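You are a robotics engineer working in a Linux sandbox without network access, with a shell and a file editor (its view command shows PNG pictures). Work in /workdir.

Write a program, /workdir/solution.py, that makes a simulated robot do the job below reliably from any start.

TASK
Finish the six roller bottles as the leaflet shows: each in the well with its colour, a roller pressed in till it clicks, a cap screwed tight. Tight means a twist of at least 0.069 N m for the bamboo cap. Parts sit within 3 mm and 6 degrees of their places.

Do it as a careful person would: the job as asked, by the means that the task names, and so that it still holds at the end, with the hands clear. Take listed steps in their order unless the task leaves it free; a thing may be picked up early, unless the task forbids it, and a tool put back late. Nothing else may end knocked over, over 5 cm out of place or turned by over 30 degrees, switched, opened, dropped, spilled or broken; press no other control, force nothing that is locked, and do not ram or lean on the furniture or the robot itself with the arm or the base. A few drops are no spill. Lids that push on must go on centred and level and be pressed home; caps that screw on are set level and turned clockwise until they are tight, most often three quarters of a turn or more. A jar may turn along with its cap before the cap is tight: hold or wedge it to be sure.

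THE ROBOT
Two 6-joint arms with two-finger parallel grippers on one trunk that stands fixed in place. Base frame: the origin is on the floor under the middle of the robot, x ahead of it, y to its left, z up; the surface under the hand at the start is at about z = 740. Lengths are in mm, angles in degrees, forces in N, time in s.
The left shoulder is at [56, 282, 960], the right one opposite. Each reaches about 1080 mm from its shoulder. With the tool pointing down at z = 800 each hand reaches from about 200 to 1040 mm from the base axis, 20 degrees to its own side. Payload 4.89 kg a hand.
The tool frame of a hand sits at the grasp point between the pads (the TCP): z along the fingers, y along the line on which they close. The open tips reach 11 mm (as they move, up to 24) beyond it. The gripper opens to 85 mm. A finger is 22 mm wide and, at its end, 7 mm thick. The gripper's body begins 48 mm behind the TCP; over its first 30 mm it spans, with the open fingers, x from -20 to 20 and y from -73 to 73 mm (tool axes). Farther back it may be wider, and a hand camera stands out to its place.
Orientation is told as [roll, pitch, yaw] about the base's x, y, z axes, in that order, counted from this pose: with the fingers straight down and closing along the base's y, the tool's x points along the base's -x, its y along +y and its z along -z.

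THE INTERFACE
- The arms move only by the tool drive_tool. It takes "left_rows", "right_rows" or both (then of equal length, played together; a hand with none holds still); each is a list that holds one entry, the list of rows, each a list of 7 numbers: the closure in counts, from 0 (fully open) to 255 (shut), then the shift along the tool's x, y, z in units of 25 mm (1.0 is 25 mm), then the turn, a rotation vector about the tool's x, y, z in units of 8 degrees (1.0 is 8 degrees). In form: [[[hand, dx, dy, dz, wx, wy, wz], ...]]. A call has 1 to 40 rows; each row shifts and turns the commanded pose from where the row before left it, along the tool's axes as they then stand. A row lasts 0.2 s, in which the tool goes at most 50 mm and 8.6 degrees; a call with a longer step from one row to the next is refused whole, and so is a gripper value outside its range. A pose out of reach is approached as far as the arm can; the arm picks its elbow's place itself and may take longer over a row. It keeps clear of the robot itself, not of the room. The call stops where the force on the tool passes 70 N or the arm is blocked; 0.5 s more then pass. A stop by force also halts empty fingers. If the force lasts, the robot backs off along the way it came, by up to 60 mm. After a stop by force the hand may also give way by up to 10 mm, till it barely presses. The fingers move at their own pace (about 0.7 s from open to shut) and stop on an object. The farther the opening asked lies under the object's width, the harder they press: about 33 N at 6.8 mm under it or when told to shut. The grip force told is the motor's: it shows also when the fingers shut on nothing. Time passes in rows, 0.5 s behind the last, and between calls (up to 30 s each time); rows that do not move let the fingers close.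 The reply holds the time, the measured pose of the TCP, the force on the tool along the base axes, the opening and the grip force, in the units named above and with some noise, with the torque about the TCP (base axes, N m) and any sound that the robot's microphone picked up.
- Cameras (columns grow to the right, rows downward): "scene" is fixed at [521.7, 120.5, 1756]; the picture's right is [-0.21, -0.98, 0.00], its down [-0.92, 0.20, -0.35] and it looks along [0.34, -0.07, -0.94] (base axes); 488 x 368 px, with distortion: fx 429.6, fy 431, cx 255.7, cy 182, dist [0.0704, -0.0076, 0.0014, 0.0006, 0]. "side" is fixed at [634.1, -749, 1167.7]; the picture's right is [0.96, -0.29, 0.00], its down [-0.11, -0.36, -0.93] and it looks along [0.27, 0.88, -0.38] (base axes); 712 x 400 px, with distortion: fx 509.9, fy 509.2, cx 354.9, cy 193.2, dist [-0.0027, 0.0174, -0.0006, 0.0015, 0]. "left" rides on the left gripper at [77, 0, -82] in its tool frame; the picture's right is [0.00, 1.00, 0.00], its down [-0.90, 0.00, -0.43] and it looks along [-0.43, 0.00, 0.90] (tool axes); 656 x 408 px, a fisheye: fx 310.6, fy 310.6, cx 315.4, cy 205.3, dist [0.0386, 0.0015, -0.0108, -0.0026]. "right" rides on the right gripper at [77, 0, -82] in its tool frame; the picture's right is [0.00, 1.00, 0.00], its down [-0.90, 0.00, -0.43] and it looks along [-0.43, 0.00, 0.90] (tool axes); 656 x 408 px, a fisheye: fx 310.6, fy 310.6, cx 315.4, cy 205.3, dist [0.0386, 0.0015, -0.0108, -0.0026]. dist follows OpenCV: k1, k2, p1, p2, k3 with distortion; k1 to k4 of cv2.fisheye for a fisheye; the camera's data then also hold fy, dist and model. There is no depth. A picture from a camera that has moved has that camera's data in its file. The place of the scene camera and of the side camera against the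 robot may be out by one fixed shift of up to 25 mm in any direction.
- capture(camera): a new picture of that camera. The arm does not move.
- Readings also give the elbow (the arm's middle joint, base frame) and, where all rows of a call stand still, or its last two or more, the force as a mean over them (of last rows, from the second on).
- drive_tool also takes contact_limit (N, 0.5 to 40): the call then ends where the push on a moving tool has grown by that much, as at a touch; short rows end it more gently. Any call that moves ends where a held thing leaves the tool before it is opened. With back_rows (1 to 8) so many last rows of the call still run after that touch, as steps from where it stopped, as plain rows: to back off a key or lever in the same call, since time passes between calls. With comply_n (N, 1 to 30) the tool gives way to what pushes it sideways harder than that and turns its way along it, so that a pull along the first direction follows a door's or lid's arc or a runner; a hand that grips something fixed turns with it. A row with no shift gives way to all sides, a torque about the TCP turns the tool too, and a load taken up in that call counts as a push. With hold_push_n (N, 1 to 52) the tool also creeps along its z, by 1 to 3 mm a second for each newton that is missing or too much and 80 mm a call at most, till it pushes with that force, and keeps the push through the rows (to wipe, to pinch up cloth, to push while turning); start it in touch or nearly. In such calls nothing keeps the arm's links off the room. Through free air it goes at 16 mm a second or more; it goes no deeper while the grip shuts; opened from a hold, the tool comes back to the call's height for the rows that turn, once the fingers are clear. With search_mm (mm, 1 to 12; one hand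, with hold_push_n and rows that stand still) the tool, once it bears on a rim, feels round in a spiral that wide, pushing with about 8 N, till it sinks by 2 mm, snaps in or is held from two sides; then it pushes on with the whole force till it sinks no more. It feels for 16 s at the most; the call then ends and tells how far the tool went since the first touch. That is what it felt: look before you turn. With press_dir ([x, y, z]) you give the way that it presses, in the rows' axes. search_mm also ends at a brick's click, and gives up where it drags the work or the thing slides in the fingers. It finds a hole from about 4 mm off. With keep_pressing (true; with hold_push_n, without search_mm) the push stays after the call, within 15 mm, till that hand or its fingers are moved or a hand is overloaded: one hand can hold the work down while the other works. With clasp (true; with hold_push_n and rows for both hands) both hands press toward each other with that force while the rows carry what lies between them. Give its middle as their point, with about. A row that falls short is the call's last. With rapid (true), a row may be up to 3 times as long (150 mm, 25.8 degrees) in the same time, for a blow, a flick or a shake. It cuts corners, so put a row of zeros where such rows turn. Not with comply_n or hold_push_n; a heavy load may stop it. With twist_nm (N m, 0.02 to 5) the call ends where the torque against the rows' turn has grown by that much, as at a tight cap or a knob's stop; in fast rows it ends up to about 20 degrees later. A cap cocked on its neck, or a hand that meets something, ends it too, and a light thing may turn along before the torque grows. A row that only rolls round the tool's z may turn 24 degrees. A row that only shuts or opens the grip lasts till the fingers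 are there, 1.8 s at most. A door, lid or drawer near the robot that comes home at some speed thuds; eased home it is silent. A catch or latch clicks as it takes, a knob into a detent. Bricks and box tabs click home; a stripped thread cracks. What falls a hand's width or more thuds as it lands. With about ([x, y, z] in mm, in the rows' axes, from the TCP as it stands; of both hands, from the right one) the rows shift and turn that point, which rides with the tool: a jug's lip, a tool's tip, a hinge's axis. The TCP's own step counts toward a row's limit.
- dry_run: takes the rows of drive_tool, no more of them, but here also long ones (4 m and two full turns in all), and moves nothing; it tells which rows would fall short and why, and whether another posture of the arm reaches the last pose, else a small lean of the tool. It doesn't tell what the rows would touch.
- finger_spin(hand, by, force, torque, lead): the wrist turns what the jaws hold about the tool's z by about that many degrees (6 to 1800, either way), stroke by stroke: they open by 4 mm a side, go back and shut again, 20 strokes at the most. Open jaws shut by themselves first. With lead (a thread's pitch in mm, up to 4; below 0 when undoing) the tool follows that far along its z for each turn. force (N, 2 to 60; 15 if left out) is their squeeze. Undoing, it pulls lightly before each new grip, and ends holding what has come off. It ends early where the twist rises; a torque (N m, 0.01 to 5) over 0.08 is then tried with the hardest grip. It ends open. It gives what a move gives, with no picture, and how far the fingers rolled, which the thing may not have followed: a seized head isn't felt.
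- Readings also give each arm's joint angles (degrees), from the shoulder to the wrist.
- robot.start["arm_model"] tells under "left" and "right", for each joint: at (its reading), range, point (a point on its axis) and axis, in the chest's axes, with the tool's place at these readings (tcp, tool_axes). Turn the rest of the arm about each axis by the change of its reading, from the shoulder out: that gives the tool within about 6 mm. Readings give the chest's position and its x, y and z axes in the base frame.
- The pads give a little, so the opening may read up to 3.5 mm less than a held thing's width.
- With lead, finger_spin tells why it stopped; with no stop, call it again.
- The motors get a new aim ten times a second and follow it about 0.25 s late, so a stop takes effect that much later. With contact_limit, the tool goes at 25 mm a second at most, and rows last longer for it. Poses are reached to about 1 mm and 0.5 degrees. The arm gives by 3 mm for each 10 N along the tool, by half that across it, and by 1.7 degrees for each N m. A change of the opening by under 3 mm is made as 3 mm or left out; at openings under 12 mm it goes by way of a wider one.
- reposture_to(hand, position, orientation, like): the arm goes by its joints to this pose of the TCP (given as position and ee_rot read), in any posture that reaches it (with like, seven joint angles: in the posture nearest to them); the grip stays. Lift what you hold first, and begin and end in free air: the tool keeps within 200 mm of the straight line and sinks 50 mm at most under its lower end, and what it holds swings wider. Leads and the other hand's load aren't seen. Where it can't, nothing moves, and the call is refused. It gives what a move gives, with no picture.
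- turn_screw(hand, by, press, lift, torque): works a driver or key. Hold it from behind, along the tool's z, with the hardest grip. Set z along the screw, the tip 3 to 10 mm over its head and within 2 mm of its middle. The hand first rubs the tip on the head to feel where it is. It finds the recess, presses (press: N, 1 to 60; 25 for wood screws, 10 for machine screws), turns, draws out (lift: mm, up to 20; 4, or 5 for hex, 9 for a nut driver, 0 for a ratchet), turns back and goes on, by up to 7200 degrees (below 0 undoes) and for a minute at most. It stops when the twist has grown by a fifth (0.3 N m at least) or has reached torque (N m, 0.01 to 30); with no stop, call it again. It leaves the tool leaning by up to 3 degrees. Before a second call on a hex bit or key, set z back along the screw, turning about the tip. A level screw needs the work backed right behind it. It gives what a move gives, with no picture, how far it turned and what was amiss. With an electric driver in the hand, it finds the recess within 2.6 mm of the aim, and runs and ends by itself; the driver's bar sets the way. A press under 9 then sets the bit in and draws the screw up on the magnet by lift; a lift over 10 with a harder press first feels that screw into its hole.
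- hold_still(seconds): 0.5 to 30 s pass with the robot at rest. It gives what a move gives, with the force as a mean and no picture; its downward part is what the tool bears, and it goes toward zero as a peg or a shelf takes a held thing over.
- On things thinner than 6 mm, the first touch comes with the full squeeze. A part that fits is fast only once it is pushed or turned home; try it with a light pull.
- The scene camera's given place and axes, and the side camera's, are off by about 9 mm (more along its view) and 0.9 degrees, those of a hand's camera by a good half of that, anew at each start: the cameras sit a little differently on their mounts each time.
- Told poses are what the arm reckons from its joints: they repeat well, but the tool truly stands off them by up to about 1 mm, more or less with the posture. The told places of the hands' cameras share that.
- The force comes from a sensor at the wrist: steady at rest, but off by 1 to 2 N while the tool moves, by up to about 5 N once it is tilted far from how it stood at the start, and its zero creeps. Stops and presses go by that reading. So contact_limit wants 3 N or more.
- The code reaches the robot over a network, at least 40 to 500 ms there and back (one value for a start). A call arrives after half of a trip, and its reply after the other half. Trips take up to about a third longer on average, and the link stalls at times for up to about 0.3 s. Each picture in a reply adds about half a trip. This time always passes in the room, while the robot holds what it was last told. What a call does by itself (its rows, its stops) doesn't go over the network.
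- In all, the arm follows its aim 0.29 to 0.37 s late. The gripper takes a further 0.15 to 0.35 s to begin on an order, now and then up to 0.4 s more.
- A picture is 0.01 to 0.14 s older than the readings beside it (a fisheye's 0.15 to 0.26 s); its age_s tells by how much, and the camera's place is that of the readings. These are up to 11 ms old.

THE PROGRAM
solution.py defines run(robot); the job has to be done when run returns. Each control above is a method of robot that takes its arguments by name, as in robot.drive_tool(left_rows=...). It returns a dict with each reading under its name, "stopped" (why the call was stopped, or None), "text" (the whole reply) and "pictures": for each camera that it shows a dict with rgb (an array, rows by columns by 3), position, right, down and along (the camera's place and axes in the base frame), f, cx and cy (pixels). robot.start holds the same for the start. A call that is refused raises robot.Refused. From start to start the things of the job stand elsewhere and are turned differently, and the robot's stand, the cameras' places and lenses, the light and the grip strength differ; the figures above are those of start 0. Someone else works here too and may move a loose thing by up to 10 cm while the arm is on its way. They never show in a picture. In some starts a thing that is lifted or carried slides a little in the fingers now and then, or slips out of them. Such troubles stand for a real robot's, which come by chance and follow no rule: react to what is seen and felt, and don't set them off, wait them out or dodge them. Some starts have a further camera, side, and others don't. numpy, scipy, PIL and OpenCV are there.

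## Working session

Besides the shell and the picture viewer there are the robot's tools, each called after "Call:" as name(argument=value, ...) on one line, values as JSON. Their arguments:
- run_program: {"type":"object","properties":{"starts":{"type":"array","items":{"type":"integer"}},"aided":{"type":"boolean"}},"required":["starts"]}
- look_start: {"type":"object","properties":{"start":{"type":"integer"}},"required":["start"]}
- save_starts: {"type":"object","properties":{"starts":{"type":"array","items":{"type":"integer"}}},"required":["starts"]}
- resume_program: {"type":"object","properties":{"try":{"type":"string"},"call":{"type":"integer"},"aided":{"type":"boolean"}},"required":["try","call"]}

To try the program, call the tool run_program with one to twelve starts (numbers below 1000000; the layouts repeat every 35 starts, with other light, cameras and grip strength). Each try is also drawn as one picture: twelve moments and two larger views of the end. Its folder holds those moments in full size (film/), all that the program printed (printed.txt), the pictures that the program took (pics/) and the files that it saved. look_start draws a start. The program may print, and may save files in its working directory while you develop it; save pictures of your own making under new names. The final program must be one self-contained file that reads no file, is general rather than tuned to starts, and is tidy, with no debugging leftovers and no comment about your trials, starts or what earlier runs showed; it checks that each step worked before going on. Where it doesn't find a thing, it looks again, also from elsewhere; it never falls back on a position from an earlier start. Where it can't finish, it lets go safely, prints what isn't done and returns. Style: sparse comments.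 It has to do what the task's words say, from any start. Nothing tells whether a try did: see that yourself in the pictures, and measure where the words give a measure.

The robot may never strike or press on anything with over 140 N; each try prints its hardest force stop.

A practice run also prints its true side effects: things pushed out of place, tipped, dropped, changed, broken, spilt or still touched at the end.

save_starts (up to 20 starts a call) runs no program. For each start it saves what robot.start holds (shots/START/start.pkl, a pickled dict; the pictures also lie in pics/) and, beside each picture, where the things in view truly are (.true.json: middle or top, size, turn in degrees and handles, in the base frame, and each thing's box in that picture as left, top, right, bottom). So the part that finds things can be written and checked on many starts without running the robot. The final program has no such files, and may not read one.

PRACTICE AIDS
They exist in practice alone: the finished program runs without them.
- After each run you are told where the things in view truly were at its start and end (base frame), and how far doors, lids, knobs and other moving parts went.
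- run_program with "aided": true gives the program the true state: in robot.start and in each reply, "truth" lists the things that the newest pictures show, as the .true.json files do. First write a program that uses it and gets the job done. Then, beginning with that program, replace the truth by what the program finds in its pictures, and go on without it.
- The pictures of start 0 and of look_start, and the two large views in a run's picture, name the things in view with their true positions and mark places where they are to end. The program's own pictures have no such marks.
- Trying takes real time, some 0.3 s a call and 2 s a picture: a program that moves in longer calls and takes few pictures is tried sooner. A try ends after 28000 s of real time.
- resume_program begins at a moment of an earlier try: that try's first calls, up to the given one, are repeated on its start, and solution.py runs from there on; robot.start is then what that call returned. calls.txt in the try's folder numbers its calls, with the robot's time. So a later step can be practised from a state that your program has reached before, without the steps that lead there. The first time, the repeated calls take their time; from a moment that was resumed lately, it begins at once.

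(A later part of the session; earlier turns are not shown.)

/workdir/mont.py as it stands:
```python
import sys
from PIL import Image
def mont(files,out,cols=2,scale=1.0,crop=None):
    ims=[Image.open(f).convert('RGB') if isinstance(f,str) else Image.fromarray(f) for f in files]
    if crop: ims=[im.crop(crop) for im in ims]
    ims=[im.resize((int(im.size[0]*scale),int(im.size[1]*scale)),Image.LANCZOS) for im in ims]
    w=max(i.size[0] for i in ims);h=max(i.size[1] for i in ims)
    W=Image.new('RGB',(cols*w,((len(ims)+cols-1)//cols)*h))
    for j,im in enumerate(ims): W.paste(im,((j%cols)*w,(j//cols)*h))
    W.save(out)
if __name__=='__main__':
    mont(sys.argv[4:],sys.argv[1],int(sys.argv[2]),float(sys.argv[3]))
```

Call:
run_program(starts=[201,202,203,204,205,206,207,208])

```text
start 201: the program ran to its end; ended at 1565 s after 794 calls; force stops 0; side effects: none; picture: runs/030_start201/film.png
truly, at the start (base frame, mm): bottle block middle [753.0, 47.0, 752.0], turned 179.0 degrees; purple roller bottle middle [782.0, 521.0, 772.0], turned -149.0 degrees; blue roller bottle middle [956.0, 289.0, 767.0], turned 101.0 degrees; green roller bottle middle [796.0, 335.0, 780.0], turned 69.0 degrees; yellow roller bottle middle [883.0, 341.0, 780.0], turned -74.0 degrees; orange roller bottle middle [772.0, 266.0, 780.0], turned 51.0 degrees; pink roller bottle middle [855.0, 286.0, 780.0], turned -124.0 degrees; steel roller middle [650.0, -293.0, 747.0], turned -95.0 degrees; bamboo cap middle [939.0, -143.0, 758.0], turned -90.0 degrees; steel roller middle [673.0, -197.0, 747.0], turned -176.0 degrees; bamboo cap middle [886.0, -130.0, 758.0], turned -130.0 degrees; steel roller middle [614.0, -62.0, 747.0], turned -80.0 degrees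; bamboo cap middle [955.0, -179.0, 755.0], turned 22.0 degrees; steel roller middle [867.0, -266.0, 755.0], turned 13.0 degrees; bamboo cap middle [905.0, -281.0, 758.0], turned 151.0 degrees; steel roller middle [728.0, -305.0, 747.0], turned -54.0 degrees
truly, at the end (base frame, mm): bottle block middle [753.0, 48.0, 752.0], turned 180.0 degrees; purple roller bottle middle [853.0, 41.0, 778.0], turned -170.0 degrees; blue roller bottle middle [813.0, 41.0, 778.0], turned 99.0 degrees; green roller bottle middle [774.0, 41.0, 778.0], turned 9.0 degrees; yellow roller bottle middle [734.0, 42.0, 778.0], turned 39.0 degrees; orange roller bottle middle [693.0, 41.0, 778.0], turned -10.0 degrees; pink roller bottle middle [653.0, 42.0, 778.0], turned 168.0 degrees; steel roller middle [853.0, 41.0, 814.0], turned 35.0 degrees; bamboo cap middle [693.0, 41.0, 815.0], turned -155.0 degrees; steel roller middle [813.0, 41.0, 814.0], turned 141.0 degrees; bamboo cap middle [813.0, 41.0, 815.0], turned 106.0 degrees; steel roller middle [693.0, 41.0, 814.0], turned -10.0 degrees; bamboo cap middle [653.0, 42.0, 815.0], turned 175.0 degrees; steel roller middle [653.0, 42.0, 814.0], turned -148.0 degrees; bamboo cap middle [734.0, 42.0, 815.0], turned 175.0 degrees; steel roller middle [774.0, 41.0, 814.0], turned -127.0 degrees
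All six bottles are finished.

start 202: the program ran to its end; ended at 1487 s after 808 calls; force stops 0; side effects: none; picture: runs/030_start202/film.png
truly, at the start (base frame, mm): bottle block middle [732.0, 158.0, 752.0], turned 152.0 degrees; purple roller bottle middle [933.0, 442.0, 780.0], turned -159.0 degrees; blue roller bottle middle [889.0, 380.0, 780.0], turned 125.0 degrees; green roller bottle middle [898.0, 520.0, 772.0], turned 126.0 degrees; yellow roller bottle middle [900.0, 208.0, 750.0], turned -152.0 degrees; orange roller bottle middle [975.0, 361.0, 772.0], turned 62.0 degrees; pink roller bottle middle [890.0, 312.0, 780.0], turned -19.0 degrees; steel roller middle [693.0, -161.0, 755.0], turned 11.0 degrees; bamboo cap middle [802.0, -231.0, 758.0], turned -2.0 degrees; steel roller middle [743.0, -220.0, 755.0], turned 171.0 degrees; bamboo cap middle [856.0, -81.0, 758.0], turned -121.0 degrees; steel roller middle [673.0, -202.0, 747.0], turned 138.0 degrees; bamboo cap middle [865.0, -58.0, 758.0], turned -134.0 degrees; steel roller middle [899.0, -216.0, 755.0], turned 35.0 degrees; bamboo cap middle [752.0, -145.0, 763.0], turned 106.0 degrees; steel roller middle [817.0, -275.0, 755.0], turned 39.0 degrees
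truly, at the end (base frame, mm): bottle block middle [731.0, 157.0, 752.0], turned 151.0 degrees; purple roller bottle middle [814.0, 101.0, 778.0], turned 110.0 degrees; blue roller bottle middle [779.0, 120.0, 778.0], turned 36.0 degrees; green roller bottle middle [744.0, 140.0, 778.0], turned 25.0 degrees; yellow roller bottle middle [709.0, 160.0, 778.0], turned -160.0 degrees; orange roller bottle middle [675.0, 180.0, 778.0], turned 5.0 degrees; pink roller bottle middle [640.0, 200.0, 778.0], turned -85.0 degrees; steel roller middle [779.0, 120.0, 814.0], turned 176.0 degrees; bamboo cap middle [779.0, 120.0, 815.0], turned 85.0 degrees; steel roller middle [744.0, 140.0, 814.0], turned 174.0 degrees; bamboo cap middle [709.0, 160.0, 815.0], turned 89.0 degrees; steel roller middle [814.0, 101.0, 814.0], turned 104.0 degrees; bamboo cap middle [675.0, 180.0, 815.0], turned 139.0 degrees; steel roller middle [675.0, 180.0, 814.0], turned -172.0 degrees; bamboo cap middle [814.0, 101.0, 815.0], turned -176.0 degrees; steel roller middle [709.0, 160.0, 814.0], turned -107.0 degrees
All six bottles are finished.

start 203: the program ran to its end; ended at 1316 s after 741 calls; force stops 0; side effects: none; picture: runs/030_start203/film.png
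truly, at the start (base frame, mm): bottle block middle [827.0, 115.0, 752.0], turned -162.0 degrees; purple roller bottle middle [869.0, 508.0, 780.0], turned 90.0 degrees; blue roller bottle middle [751.0, 328.0, 780.0], turned -27.0 degrees; green roller bottle middle [861.0, 329.0, 780.0], turned -111.0 degrees; yellow roller bottle middle [915.0, 258.0, 772.0], turned -51.0 degrees; orange roller bottle middle [872.0, 260.0, 772.0], turned -64.0 degrees; pink roller bottle middle [878.0, 393.0, 780.0], turned 174.0 degrees; steel roller middle [696.0, -30.0, 747.0], turned 88.0 degrees; bamboo cap middle [751.0, -124.0, 758.0], turned -6.0 degrees; steel roller middle [649.0, -183.0, 747.0], turned -23.0 degrees; bamboo cap middle [864.0, -206.0, 758.0], turned 151.0 degrees; steel roller middle [753.0, -308.0, 747.0], turned -165.0 degrees; bamboo cap middle [944.0, -117.0, 758.0], turned -80.0 degrees; steel roller middle [826.0, -18.0, 747.0], turned 61.0 degrees; bamboo cap middle [970.0, -332.0, 750.0], turned 104.0 degrees; steel roller middle [804.0, -192.0, 755.0], turned 152.0 degrees
truly, at the end (base frame, mm): bottle block middle [824.0, 117.0, 752.0], turned -161.0 degrees; purple roller bottle middle [921.0, 144.0, 778.0], turned -67.0 degrees; blue roller bottle middle [883.0, 131.0, 778.0], turned 115.0 degrees; green roller bottle middle [845.0, 118.0, 778.0], turned 51.0 degrees; yellow roller bottle middle [808.0, 105.0, 778.0], turned 127.0 degrees; orange roller bottle middle [770.0, 92.0, 778.0], turned 99.0 degrees; pink roller bottle middle [731.0, 79.0, 778.0], turned -40.0 degrees; steel roller middle [883.0, 131.0, 814.0], turned -88.0 degrees; bamboo cap middle [921.0, 144.0, 815.0], turned -54.0 degrees; steel roller middle [921.0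, 144.0, 814.0], turned -15.0 degrees; bamboo cap middle [883.0, 131.0, 815.0], turned 161.0 degrees; steel roller middle [845.0, 118.0, 814.0], turned -57.0 degrees; bamboo cap middle [845.0, 118.0, 815.0], turned 134.0 degrees; steel roller middle [731.0, 79.0, 814.0], turned -60.0 degrees; bamboo cap middle [731.0, 79.0, 815.0], turned -136.0 degrees; steel roller middle [770.0, 92.0, 814.0], turned 109.0 degrees
All six bottles are finished.

start 204: the program ran to its end; ended at 1795 s after 810 calls; force stops 0; side effects: none; picture: runs/030_start204/film.png
truly, at the start (base frame, mm): bottle block middle [799.0, 60.0, 752.0], turned -158.0 degrees; purple roller bottle middle [762.0, 468.0, 780.0], turned -5.0 degrees; blue roller bottle middle [784.0, 419.0, 780.0], turned -133.0 degrees; green roller bottle middle [887.0, 407.0, 780.0], turned 135.0 degrees; yellow roller bottle middle [934.0, 515.0, 750.0], turned -75.0 degrees; orange roller bottle middle [883.0, 246.0, 750.0], turned -164.0 degrees; pink roller bottle middle [799.0, 362.0, 780.0], turned 5.0 degrees; steel roller middle [718.0, -323.0, 747.0], turned 65.0 degrees; bamboo cap middle [846.0, -66.0, 758.0], turned -43.0 degrees; steel roller middle [663.0, -78.0, 747.0], turned -64.0 degrees; bamboo cap middle [824.0, -205.0, 758.0], turned -89.0 degrees; steel roller middle [619.0, -199.0, 747.0], turned -39.0 degrees; bamboo cap middle [1015.0, -253.0, 750.0], turned -3.0 degrees; steel roller middle [876.0, -282.0, 755.0], turned -162.0 degrees; bamboo cap middle [963.0, -67.0, 750.0], turned 56.0 degrees; steel roller middle [870.0, -200.0, 755.0], turned 72.0 degrees
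truly, at the end (base frame, mm): bottle block middle [797.0, 63.0, 752.0], turned -157.0 degrees; purple roller bottle middle [892.0, 96.0, 778.0], turned -141.0 degrees; blue roller bottle middle [855.0, 80.0, 778.0], turned 40.0 degrees; green roller bottle middle [818.0, 65.0, 778.0], turned -80.0 degrees; yellow roller bottle middle [781.0, 49.0, 778.0], turned -141.0 degrees; orange roller bottle middle [744.0, 33.0, 778.0], turned -77.0 degrees; pink roller bottle middle [708.0, 16.0, 778.0], turned 157.0 degrees; steel roller middle [708.0, 16.0, 814.0], turned 95.0 degrees; bamboo cap middle [855.0, 80.0, 815.0], turned 139.0 degrees; steel roller middle [892.0, 96.0, 814.0], turned 146.0 degrees; bamboo cap middle [892.0, 96.0, 815.0], turned 130.0 degrees; steel roller middle [781.0, 49.0, 814.0], turned 82.0 degrees; bamboo cap middle [708.0, 16.0, 815.0], turned 158.0 degrees; steel roller middle [744.0, 33.0, 814.0], turned 139.0 degrees; bamboo cap middle [744.0, 33.0, 815.0], turned 151.0 degrees; steel roller middle [818.0, 65.0, 814.0], turned 130.0 degrees
pink bottle, roller: the roller is not in the fingers
All six bottles are finished.

start 205: the program ran to its end; ended at 1683 s after 826 calls; force stops 0; side effects: none; picture: runs/030_start205/film.png
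truly, at the start (base frame, mm): bottle block middle [837.0, 13.0, 752.0], turned 134.0 degrees; purple roller bottle middle [902.0, 211.0, 780.0], turned 89.0 degrees; blue roller bottle middle [791.0, 406.0, 780.0], turned 102.0 degrees; green roller bottle middle [816.0, 259.0, 780.0], turned 38.0 degrees; yellow roller bottle middle [896.0, 424.0, 772.0], turned -143.0 degrees; orange roller bottle middle [819.0, 212.0, 780.0], turned -122.0 degrees; pink roller bottle middle [925.0, 372.0, 780.0], turned 49.0 degrees; steel roller middle [607.0, -253.0, 747.0], turned -98.0 degrees; bamboo cap middle [807.0, -217.0, 758.0], turned -103.0 degrees; steel roller middle [642.0, -399.0, 747.0], turned 9.0 degrees; bamboo cap middle [806.0, -257.0, 758.0], turned -167.0 degrees; steel roller middle [662.0, -208.0, 747.0], turned -26.0 degrees; bamboo cap middle [883.0, -312.0, 758.0], turned -143.0 degrees; steel roller middle [851.0, -190.0, 755.0], turned -166.0 degrees; bamboo cap middle [820.0, -139.0, 755.0], turned 99.0 degrees; steel roller middle [958.0, -191.0, 747.0], turned 39.0 degrees
truly, at the end (base frame, mm): bottle block middle [836.0, 13.0, 752.0], turned 133.0 degrees; purple roller bottle middle [898.0, -65.0, 778.0], turned 78.0 degrees; blue roller bottle middle [871.0, -36.0, 778.0], turned -35.0 degrees; green roller bottle middle [844.0, -7.0, 778.0], turned -13.0 degrees; yellow roller bottle middle [816.0, 22.0, 778.0], turned 142.0 degrees; orange roller bottle middle [789.0, 52.0, 778.0], turned -56.0 degrees; pink roller bottle middle [762.0, 81.0, 778.0], turned -33.0 degrees; steel roller middle [789.0, 52.0, 814.0], turned -57.0 degrees; bamboo cap middle [816.0, 22.0, 815.0], turned 110.0 degrees; steel roller middle [898.0,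 -65.0, 814.0], turned 79.0 degrees; bamboo cap middle [844.0, -7.0, 815.0], turned 84.0 degrees; steel roller middle [871.0, -36.0, 814.0], turned -73.0 degrees; bamboo cap middle [762.0, 81.0, 815.0], turned 146.0 degrees; steel roller middle [844.0, -7.0, 814.0], turned 45.0 degrees; bamboo cap middle [789.0, 52.0, 815.0], turned 93.0 degrees; steel roller middle [762.0, 81.0, 814.0], turned 46.0 degrees
purple bottle, roller: the roller is not in the fingers
All six bottles are finished.

start 206: the program ran to its end; ended at 1602 s after 787 calls; force stops 0; side effects: none; picture: runs/030_start206/film.png
truly, at the start (base frame, mm): bottle block middle [884.0, 64.0, 752.0], turned -143.0 degrees; purple roller bottle middle [925.0, 277.0, 780.0], turned -152.0 degrees; blue roller bottle middle [1007.0, 307.0, 772.0], turned 176.0 degrees; green roller bottle middle [969.0, 378.0, 780.0], turned 164.0 degrees; yellow roller bottle middle [823.0, 442.0, 780.0], turned 79.0 degrees; orange roller bottle middle [895.0, 226.0, 780.0], turned -24.0 degrees; pink roller bottle middle [863.0, 387.0, 780.0], turned 98.0 degrees; steel roller middle [743.0, -239.0, 755.0], turned -150.0 degrees; bamboo cap middle [918.0, -286.0, 758.0], turned -158.0 degrees; steel roller middle [703.0, -194.0, 747.0], turned -87.0 degrees; bamboo cap middle [785.0, -413.0, 750.0], turned -94.0 degrees; steel roller middle [649.0, -180.0, 747.0], turned -162.0 degrees; bamboo cap middle [874.0, -396.0, 750.0], turned 128.0 degrees; steel roller middle [882.0, -173.0, 755.0], turned -37.0 degrees; bamboo cap middle [985.0, -219.0, 758.0], turned -104.0 degrees; steel roller middle [968.0, -374.0, 747.0], turned -10.0 degrees
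truly, at the end (base frame, mm): bottle block middle [881.0, 65.0, 752.0], turned -143.0 degrees; purple roller bottle middle [964.0, 121.0, 778.0], turned 70.0 degrees; blue roller bottle middle [932.0, 97.0, 778.0], turned -2.0 degrees; green roller bottle middle [901.0, 73.0, 778.0], turned -6.0 degrees; yellow roller bottle middle [869.0, 48.0, 778.0], turned -94.0 degrees; orange roller bottle middle [837.0, 24.0, 778.0], turned 117.0 degrees; pink roller bottle middle [806.0, 0.0, 778.0], turned -94.0 degrees; steel roller middle [964.0, 121.0, 814.0], turned 126.0 degrees; bamboo cap middle [869.0, 48.0, 815.0], turned 171.0 degrees; steel roller middle [806.0, 0.0, 814.0], turned -133.0 degrees; bamboo cap middle [964.0, 121.0, 815.0], turned 73.0 degrees; steel roller middle [932.0, 97.0, 814.0], turned -20.0 degrees; bamboo cap middle [901.0, 73.0, 815.0], turned 72.0 degrees; steel roller middle [869.0, 48.0, 814.0], turned 123.0 degrees; bamboo cap middle [837.0, 24.0, 815.0], turned 148.0 degrees; steel roller middle [837.0, 24.0, 814.0], turned -77.0 degrees
All six bottles are finished.

start 207: the program ran to its end; ended at 1639 s after 896 calls; force stops 0; side effects: none; picture: runs/030_start207/film.png
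truly, at the start (base frame, mm): bottle block middle [842.0, 33.0, 752.0], turned -55.0 degrees; purple roller bottle middle [894.0, 460.0, 750.0], turned 178.0 degrees; blue roller bottle middle [840.0, 371.0, 780.0], turned -82.0 degrees; green roller bottle middle [784.0, 189.0, 780.0], turned 1.0 degrees; yellow roller bottle middle [905.0, 187.0, 780.0], turned 22.0 degrees; orange roller bottle middle [948.0, 393.0, 780.0], turned 116.0 degrees; pink roller bottle middle [768.0, 413.0, 780.0], turned -24.0 degrees; steel roller middle [668.0, -254.0, 747.0], turned -53.0 degrees; bamboo cap middle [813.0, -389.0, 758.0], turned -145.0 degrees; steel roller middle [692.0, -326.0, 755.0], turned 56.0 degrees; bamboo cap middle [824.0, -99.0, 750.0], turned -79.0 degrees; steel roller middle [672.0, -178.0, 747.0], turned -6.0 degrees; bamboo cap middle [747.0, -185.0, 758.0], turned 157.0 degrees; steel roller middle [801.0, -303.0, 755.0], turned 103.0 degrees; bamboo cap middle [805.0, -238.0, 758.0], turned 129.0 degrees; steel roller middle [917.0, -403.0, 747.0], turned -67.0 degrees
truly, at the end (base frame, mm): bottle block middle [841.0, 31.0, 752.0], turned -57.0 degrees; purple roller bottle middle [792.0, 119.0, 778.0], turned 72.0 degrees; blue roller bottle middle [814.0, 85.0, 778.0], turned 170.0 degrees; green roller bottle middle [835.0, 51.0, 778.0], turned -128.0 degrees; yellow roller bottle middle [857.0, 18.0, 778.0], turned -89.0 degrees; orange roller bottle middle [879.0, -16.0, 778.0], turned 153.0 degrees; pink roller bottle middle [901.0, -49.0, 778.0], turned -134.0 degrees; steel roller middle [857.0, 18.0, 814.0], turned 12.0 degrees; bamboo cap middle [835.0, 51.0, 815.0], turned -126.0 degrees; steel roller middle [814.0, 85.0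, 814.0], turned -137.0 degrees; bamboo cap middle [857.0, 18.0, 815.0], turned 121.0 degrees; steel roller middle [792.0, 119.0, 814.0], turned -130.0 degrees; bamboo cap middle [792.0, 119.0, 815.0], turned -67.0 degrees; steel roller middle [835.0, 51.0, 814.0], turned -176.0 degrees; bamboo cap middle [814.0, 85.0, 815.0], turned -153.0 degrees; steel roller middle [901.0, -49.0, 814.0], turned -49.0 degrees
pink bottle, roller: the roller is not in the fingers
purple bottle, cap: the cap is not in the fingers
All six bottles are finished.

start 208: the program ran to its end; ended at 1358 s after 763 calls; force stops 0; side effects: none; picture: runs/030_start208/film.png
truly, at the start (base frame, mm): bottle block middle [734.0, 54.0, 752.0], turned 140.0 degrees; purple roller bottle middle [891.0, 299.0, 780.0], turned -160.0 degrees; blue roller bottle middle [954.0, 333.0, 772.0], turned 137.0 degrees; green roller bottle middle [768.0, 254.0, 780.0], turned 144.0 degrees; yellow roller bottle middle [819.0, 155.0, 750.0], turned -176.0 degrees; orange roller bottle middle [854.0, 388.0, 780.0], turned -175.0 degrees; pink roller bottle middle [890.0, 349.0, 780.0], turned 25.0 degrees; steel roller middle [616.0, -164.0, 747.0], turned -106.0 degrees; bamboo cap middle [889.0, -379.0, 758.0], turned -119.0 degrees; steel roller middle [677.0, -343.0, 747.0], turned 1.0 degrees; bamboo cap middle [930.0, -163.0, 758.0], turned -133.0 degrees; steel roller middle [706.0, -165.0, 755.0], turned -9.0 degrees; bamboo cap middle [808.0, -332.0, 758.0], turned -143.0 degrees; steel roller middle [859.0, -168.0, 755.0], turned -177.0 degrees; bamboo cap middle [773.0, -464.0, 750.0], turned -98.0 degrees; steel roller middle [873.0, -426.0, 747.0], turned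 107.0 degrees
truly, at the end (base frame, mm): bottle block middle [733.0, 55.0, 752.0], turned 139.0 degrees; purple roller bottle middle [803.0, -16.0, 778.0], turned 152.0 degrees; blue roller bottle middle [773.0, 10.0, 778.0], turned 60.0 degrees; green roller bottle middle [743.0, 36.0, 778.0], turned 76.0 degrees; yellow roller bottle middle [713.0, 63.0, 778.0], turned 149.0 degrees; orange roller bottle middle [683.0, 89.0, 778.0], turned 82.0 degrees; pink roller bottle middle [654.0, 116.0, 778.0], turned -60.0 degrees; steel roller middle [713.0, 63.0, 814.0], turned -30.0 degrees; bamboo cap middle [713.0, 63.0, 815.0], turned 88.0 degrees; steel roller middle [803.0, -16.0, 814.0], turned -74.0 degrees; bamboo cap middle [683.0, 89.0, 815.0], turned 121.0 degrees; steel roller middle [773.0, 10.0, 814.0], turned 165.0 degrees; bamboo cap middle [773.0, 10.0, 815.0], turned 50.0 degrees; steel roller middle [743.0, 36.0, 814.0], turned 71.0 degrees; bamboo cap middle [803.0, -16.0, 815.0], turned -144.0 degrees; steel roller middle [683.0, 89.0, 814.0], turned 141.0 degrees
All six bottles are finished.
```

```bash
cd /workdir; python ends.py 030; cat ends.py; cat t54.py; ls runs/030_start201; head -c 1500 runs/030_start201/calls.txt
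```

```text
['runs/030_start201', 'runs/030_start202', 'runs/030_start203', 'runs/030_start204', 'runs/030_start205', 'runs/030_start206', 'runs/030_start207', 'runs/030_start208']
import sys,glob
from mont import mont
run=sys.argv[1]
ds=sorted(glob.glob(f'runs/{run}_start*'))
mont([sorted(glob.glob(d+'/pics/*.png'),key=lambda f:int(f.split('/')[-1].split('_')[0]))[-1] for d in ds],f'v/ends{run}.png',3,1.15,(130,20,510,290))
mont([sorted(glob.glob(d+'/film/*.png'))[-1] for d in ds],f'v/tops{run}.png',3,0.85)
print(ds)
import re,glob,sys
for d in sorted(glob.glob(f'runs/{sys.argv[1]}_start*')):
    out=[]
    for l in open(d+'/log.txt'):
        if re.search(r' screw_cap \d',l): out.append([])
        m=re.search(r'=twist (\S+)',l)
        if m: out[-1].append(str(round(100*float(m[1]))))
    print(d[14:],' | '.join(' '.join(o) for o in out if o))
calls.txt
film
film.png
pics
printed.txt
solution.py
1 2.1 s drive_tool
2 4.1 s drive_tool
3 4.3 s capture
4 6.3 s drive_tool
5 6.5 s capture
6 8.9 s drive_tool
7 9.1 s capture
8 20.9 s drive_tool
9 21.1 s capture
10 23.7 s drive_tool
11 23.9 s capture
12 26.4 s drive_tool
13 26.6 s capture
14 29.2 s drive_tool
15 29.4 s capture
16 32.7 s drive_tool
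17 32.9 s capture
18 35.0 s drive_tool
19 35.1 s capture
20 37.2 s drive_tool
21 37.4 s capture
22 39.8 s drive_tool
23 40.0 s capture
24 42.0 s drive_tool
25 42.2 s capture
26 44.1 s drive_tool
27 44.3 s capture
28 46.5 s drive_tool
29 46.7 s capture
30 57.9 s drive_tool
31 61.4 s drive_tool
32 61.6 s capture
33 64.3 s drive_tool
34 64.5 s capture
35 66.9 s drive_tool
36 67.1 s capture
37 69.8 s drive_tool
38 70.0 s capture
39 73.0 s drive_tool
40 73.1 s capture
41 75.2 s drive_tool
42 75.4 s capture
43 77.4 s drive_tool
44 77.6 s capture
45 79.8 s drive_tool
46 80.0 s capture
47 82.1 s drive_tool
48 82.3 s capture
49 84.3 s drive_tool
50 84.5 s capture
51 86.6 s drive_tool
52 86.8 s capture
53 95.8 s drive_tool
54 96.0 s capture
55 99.2 s drive_tool
56 100.5 s drive_tool
57 103.7 s drive_tool
58 105.9 s drive_tool
59 108.0 s drive_tool
60 112.1 s drive_tool
61 115.7 s drive_tool
62 117.4 s drive_tool
63 119.3 s drive_tool
64 120.9 s drive_tool
65 124.8 s drive_tool
66 126.3 s drive_tool
67 129.0 s drive_tool
68 129.2 s capture
69 131.5 s drive_tool
70 131.7 s capture
71 134.3 s drive_tool
72 135.8 s drive_tool
73 139.3 s drive_tool
74 140.9 s drive_tool
75 142.6 s drive_tool
76 14
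```

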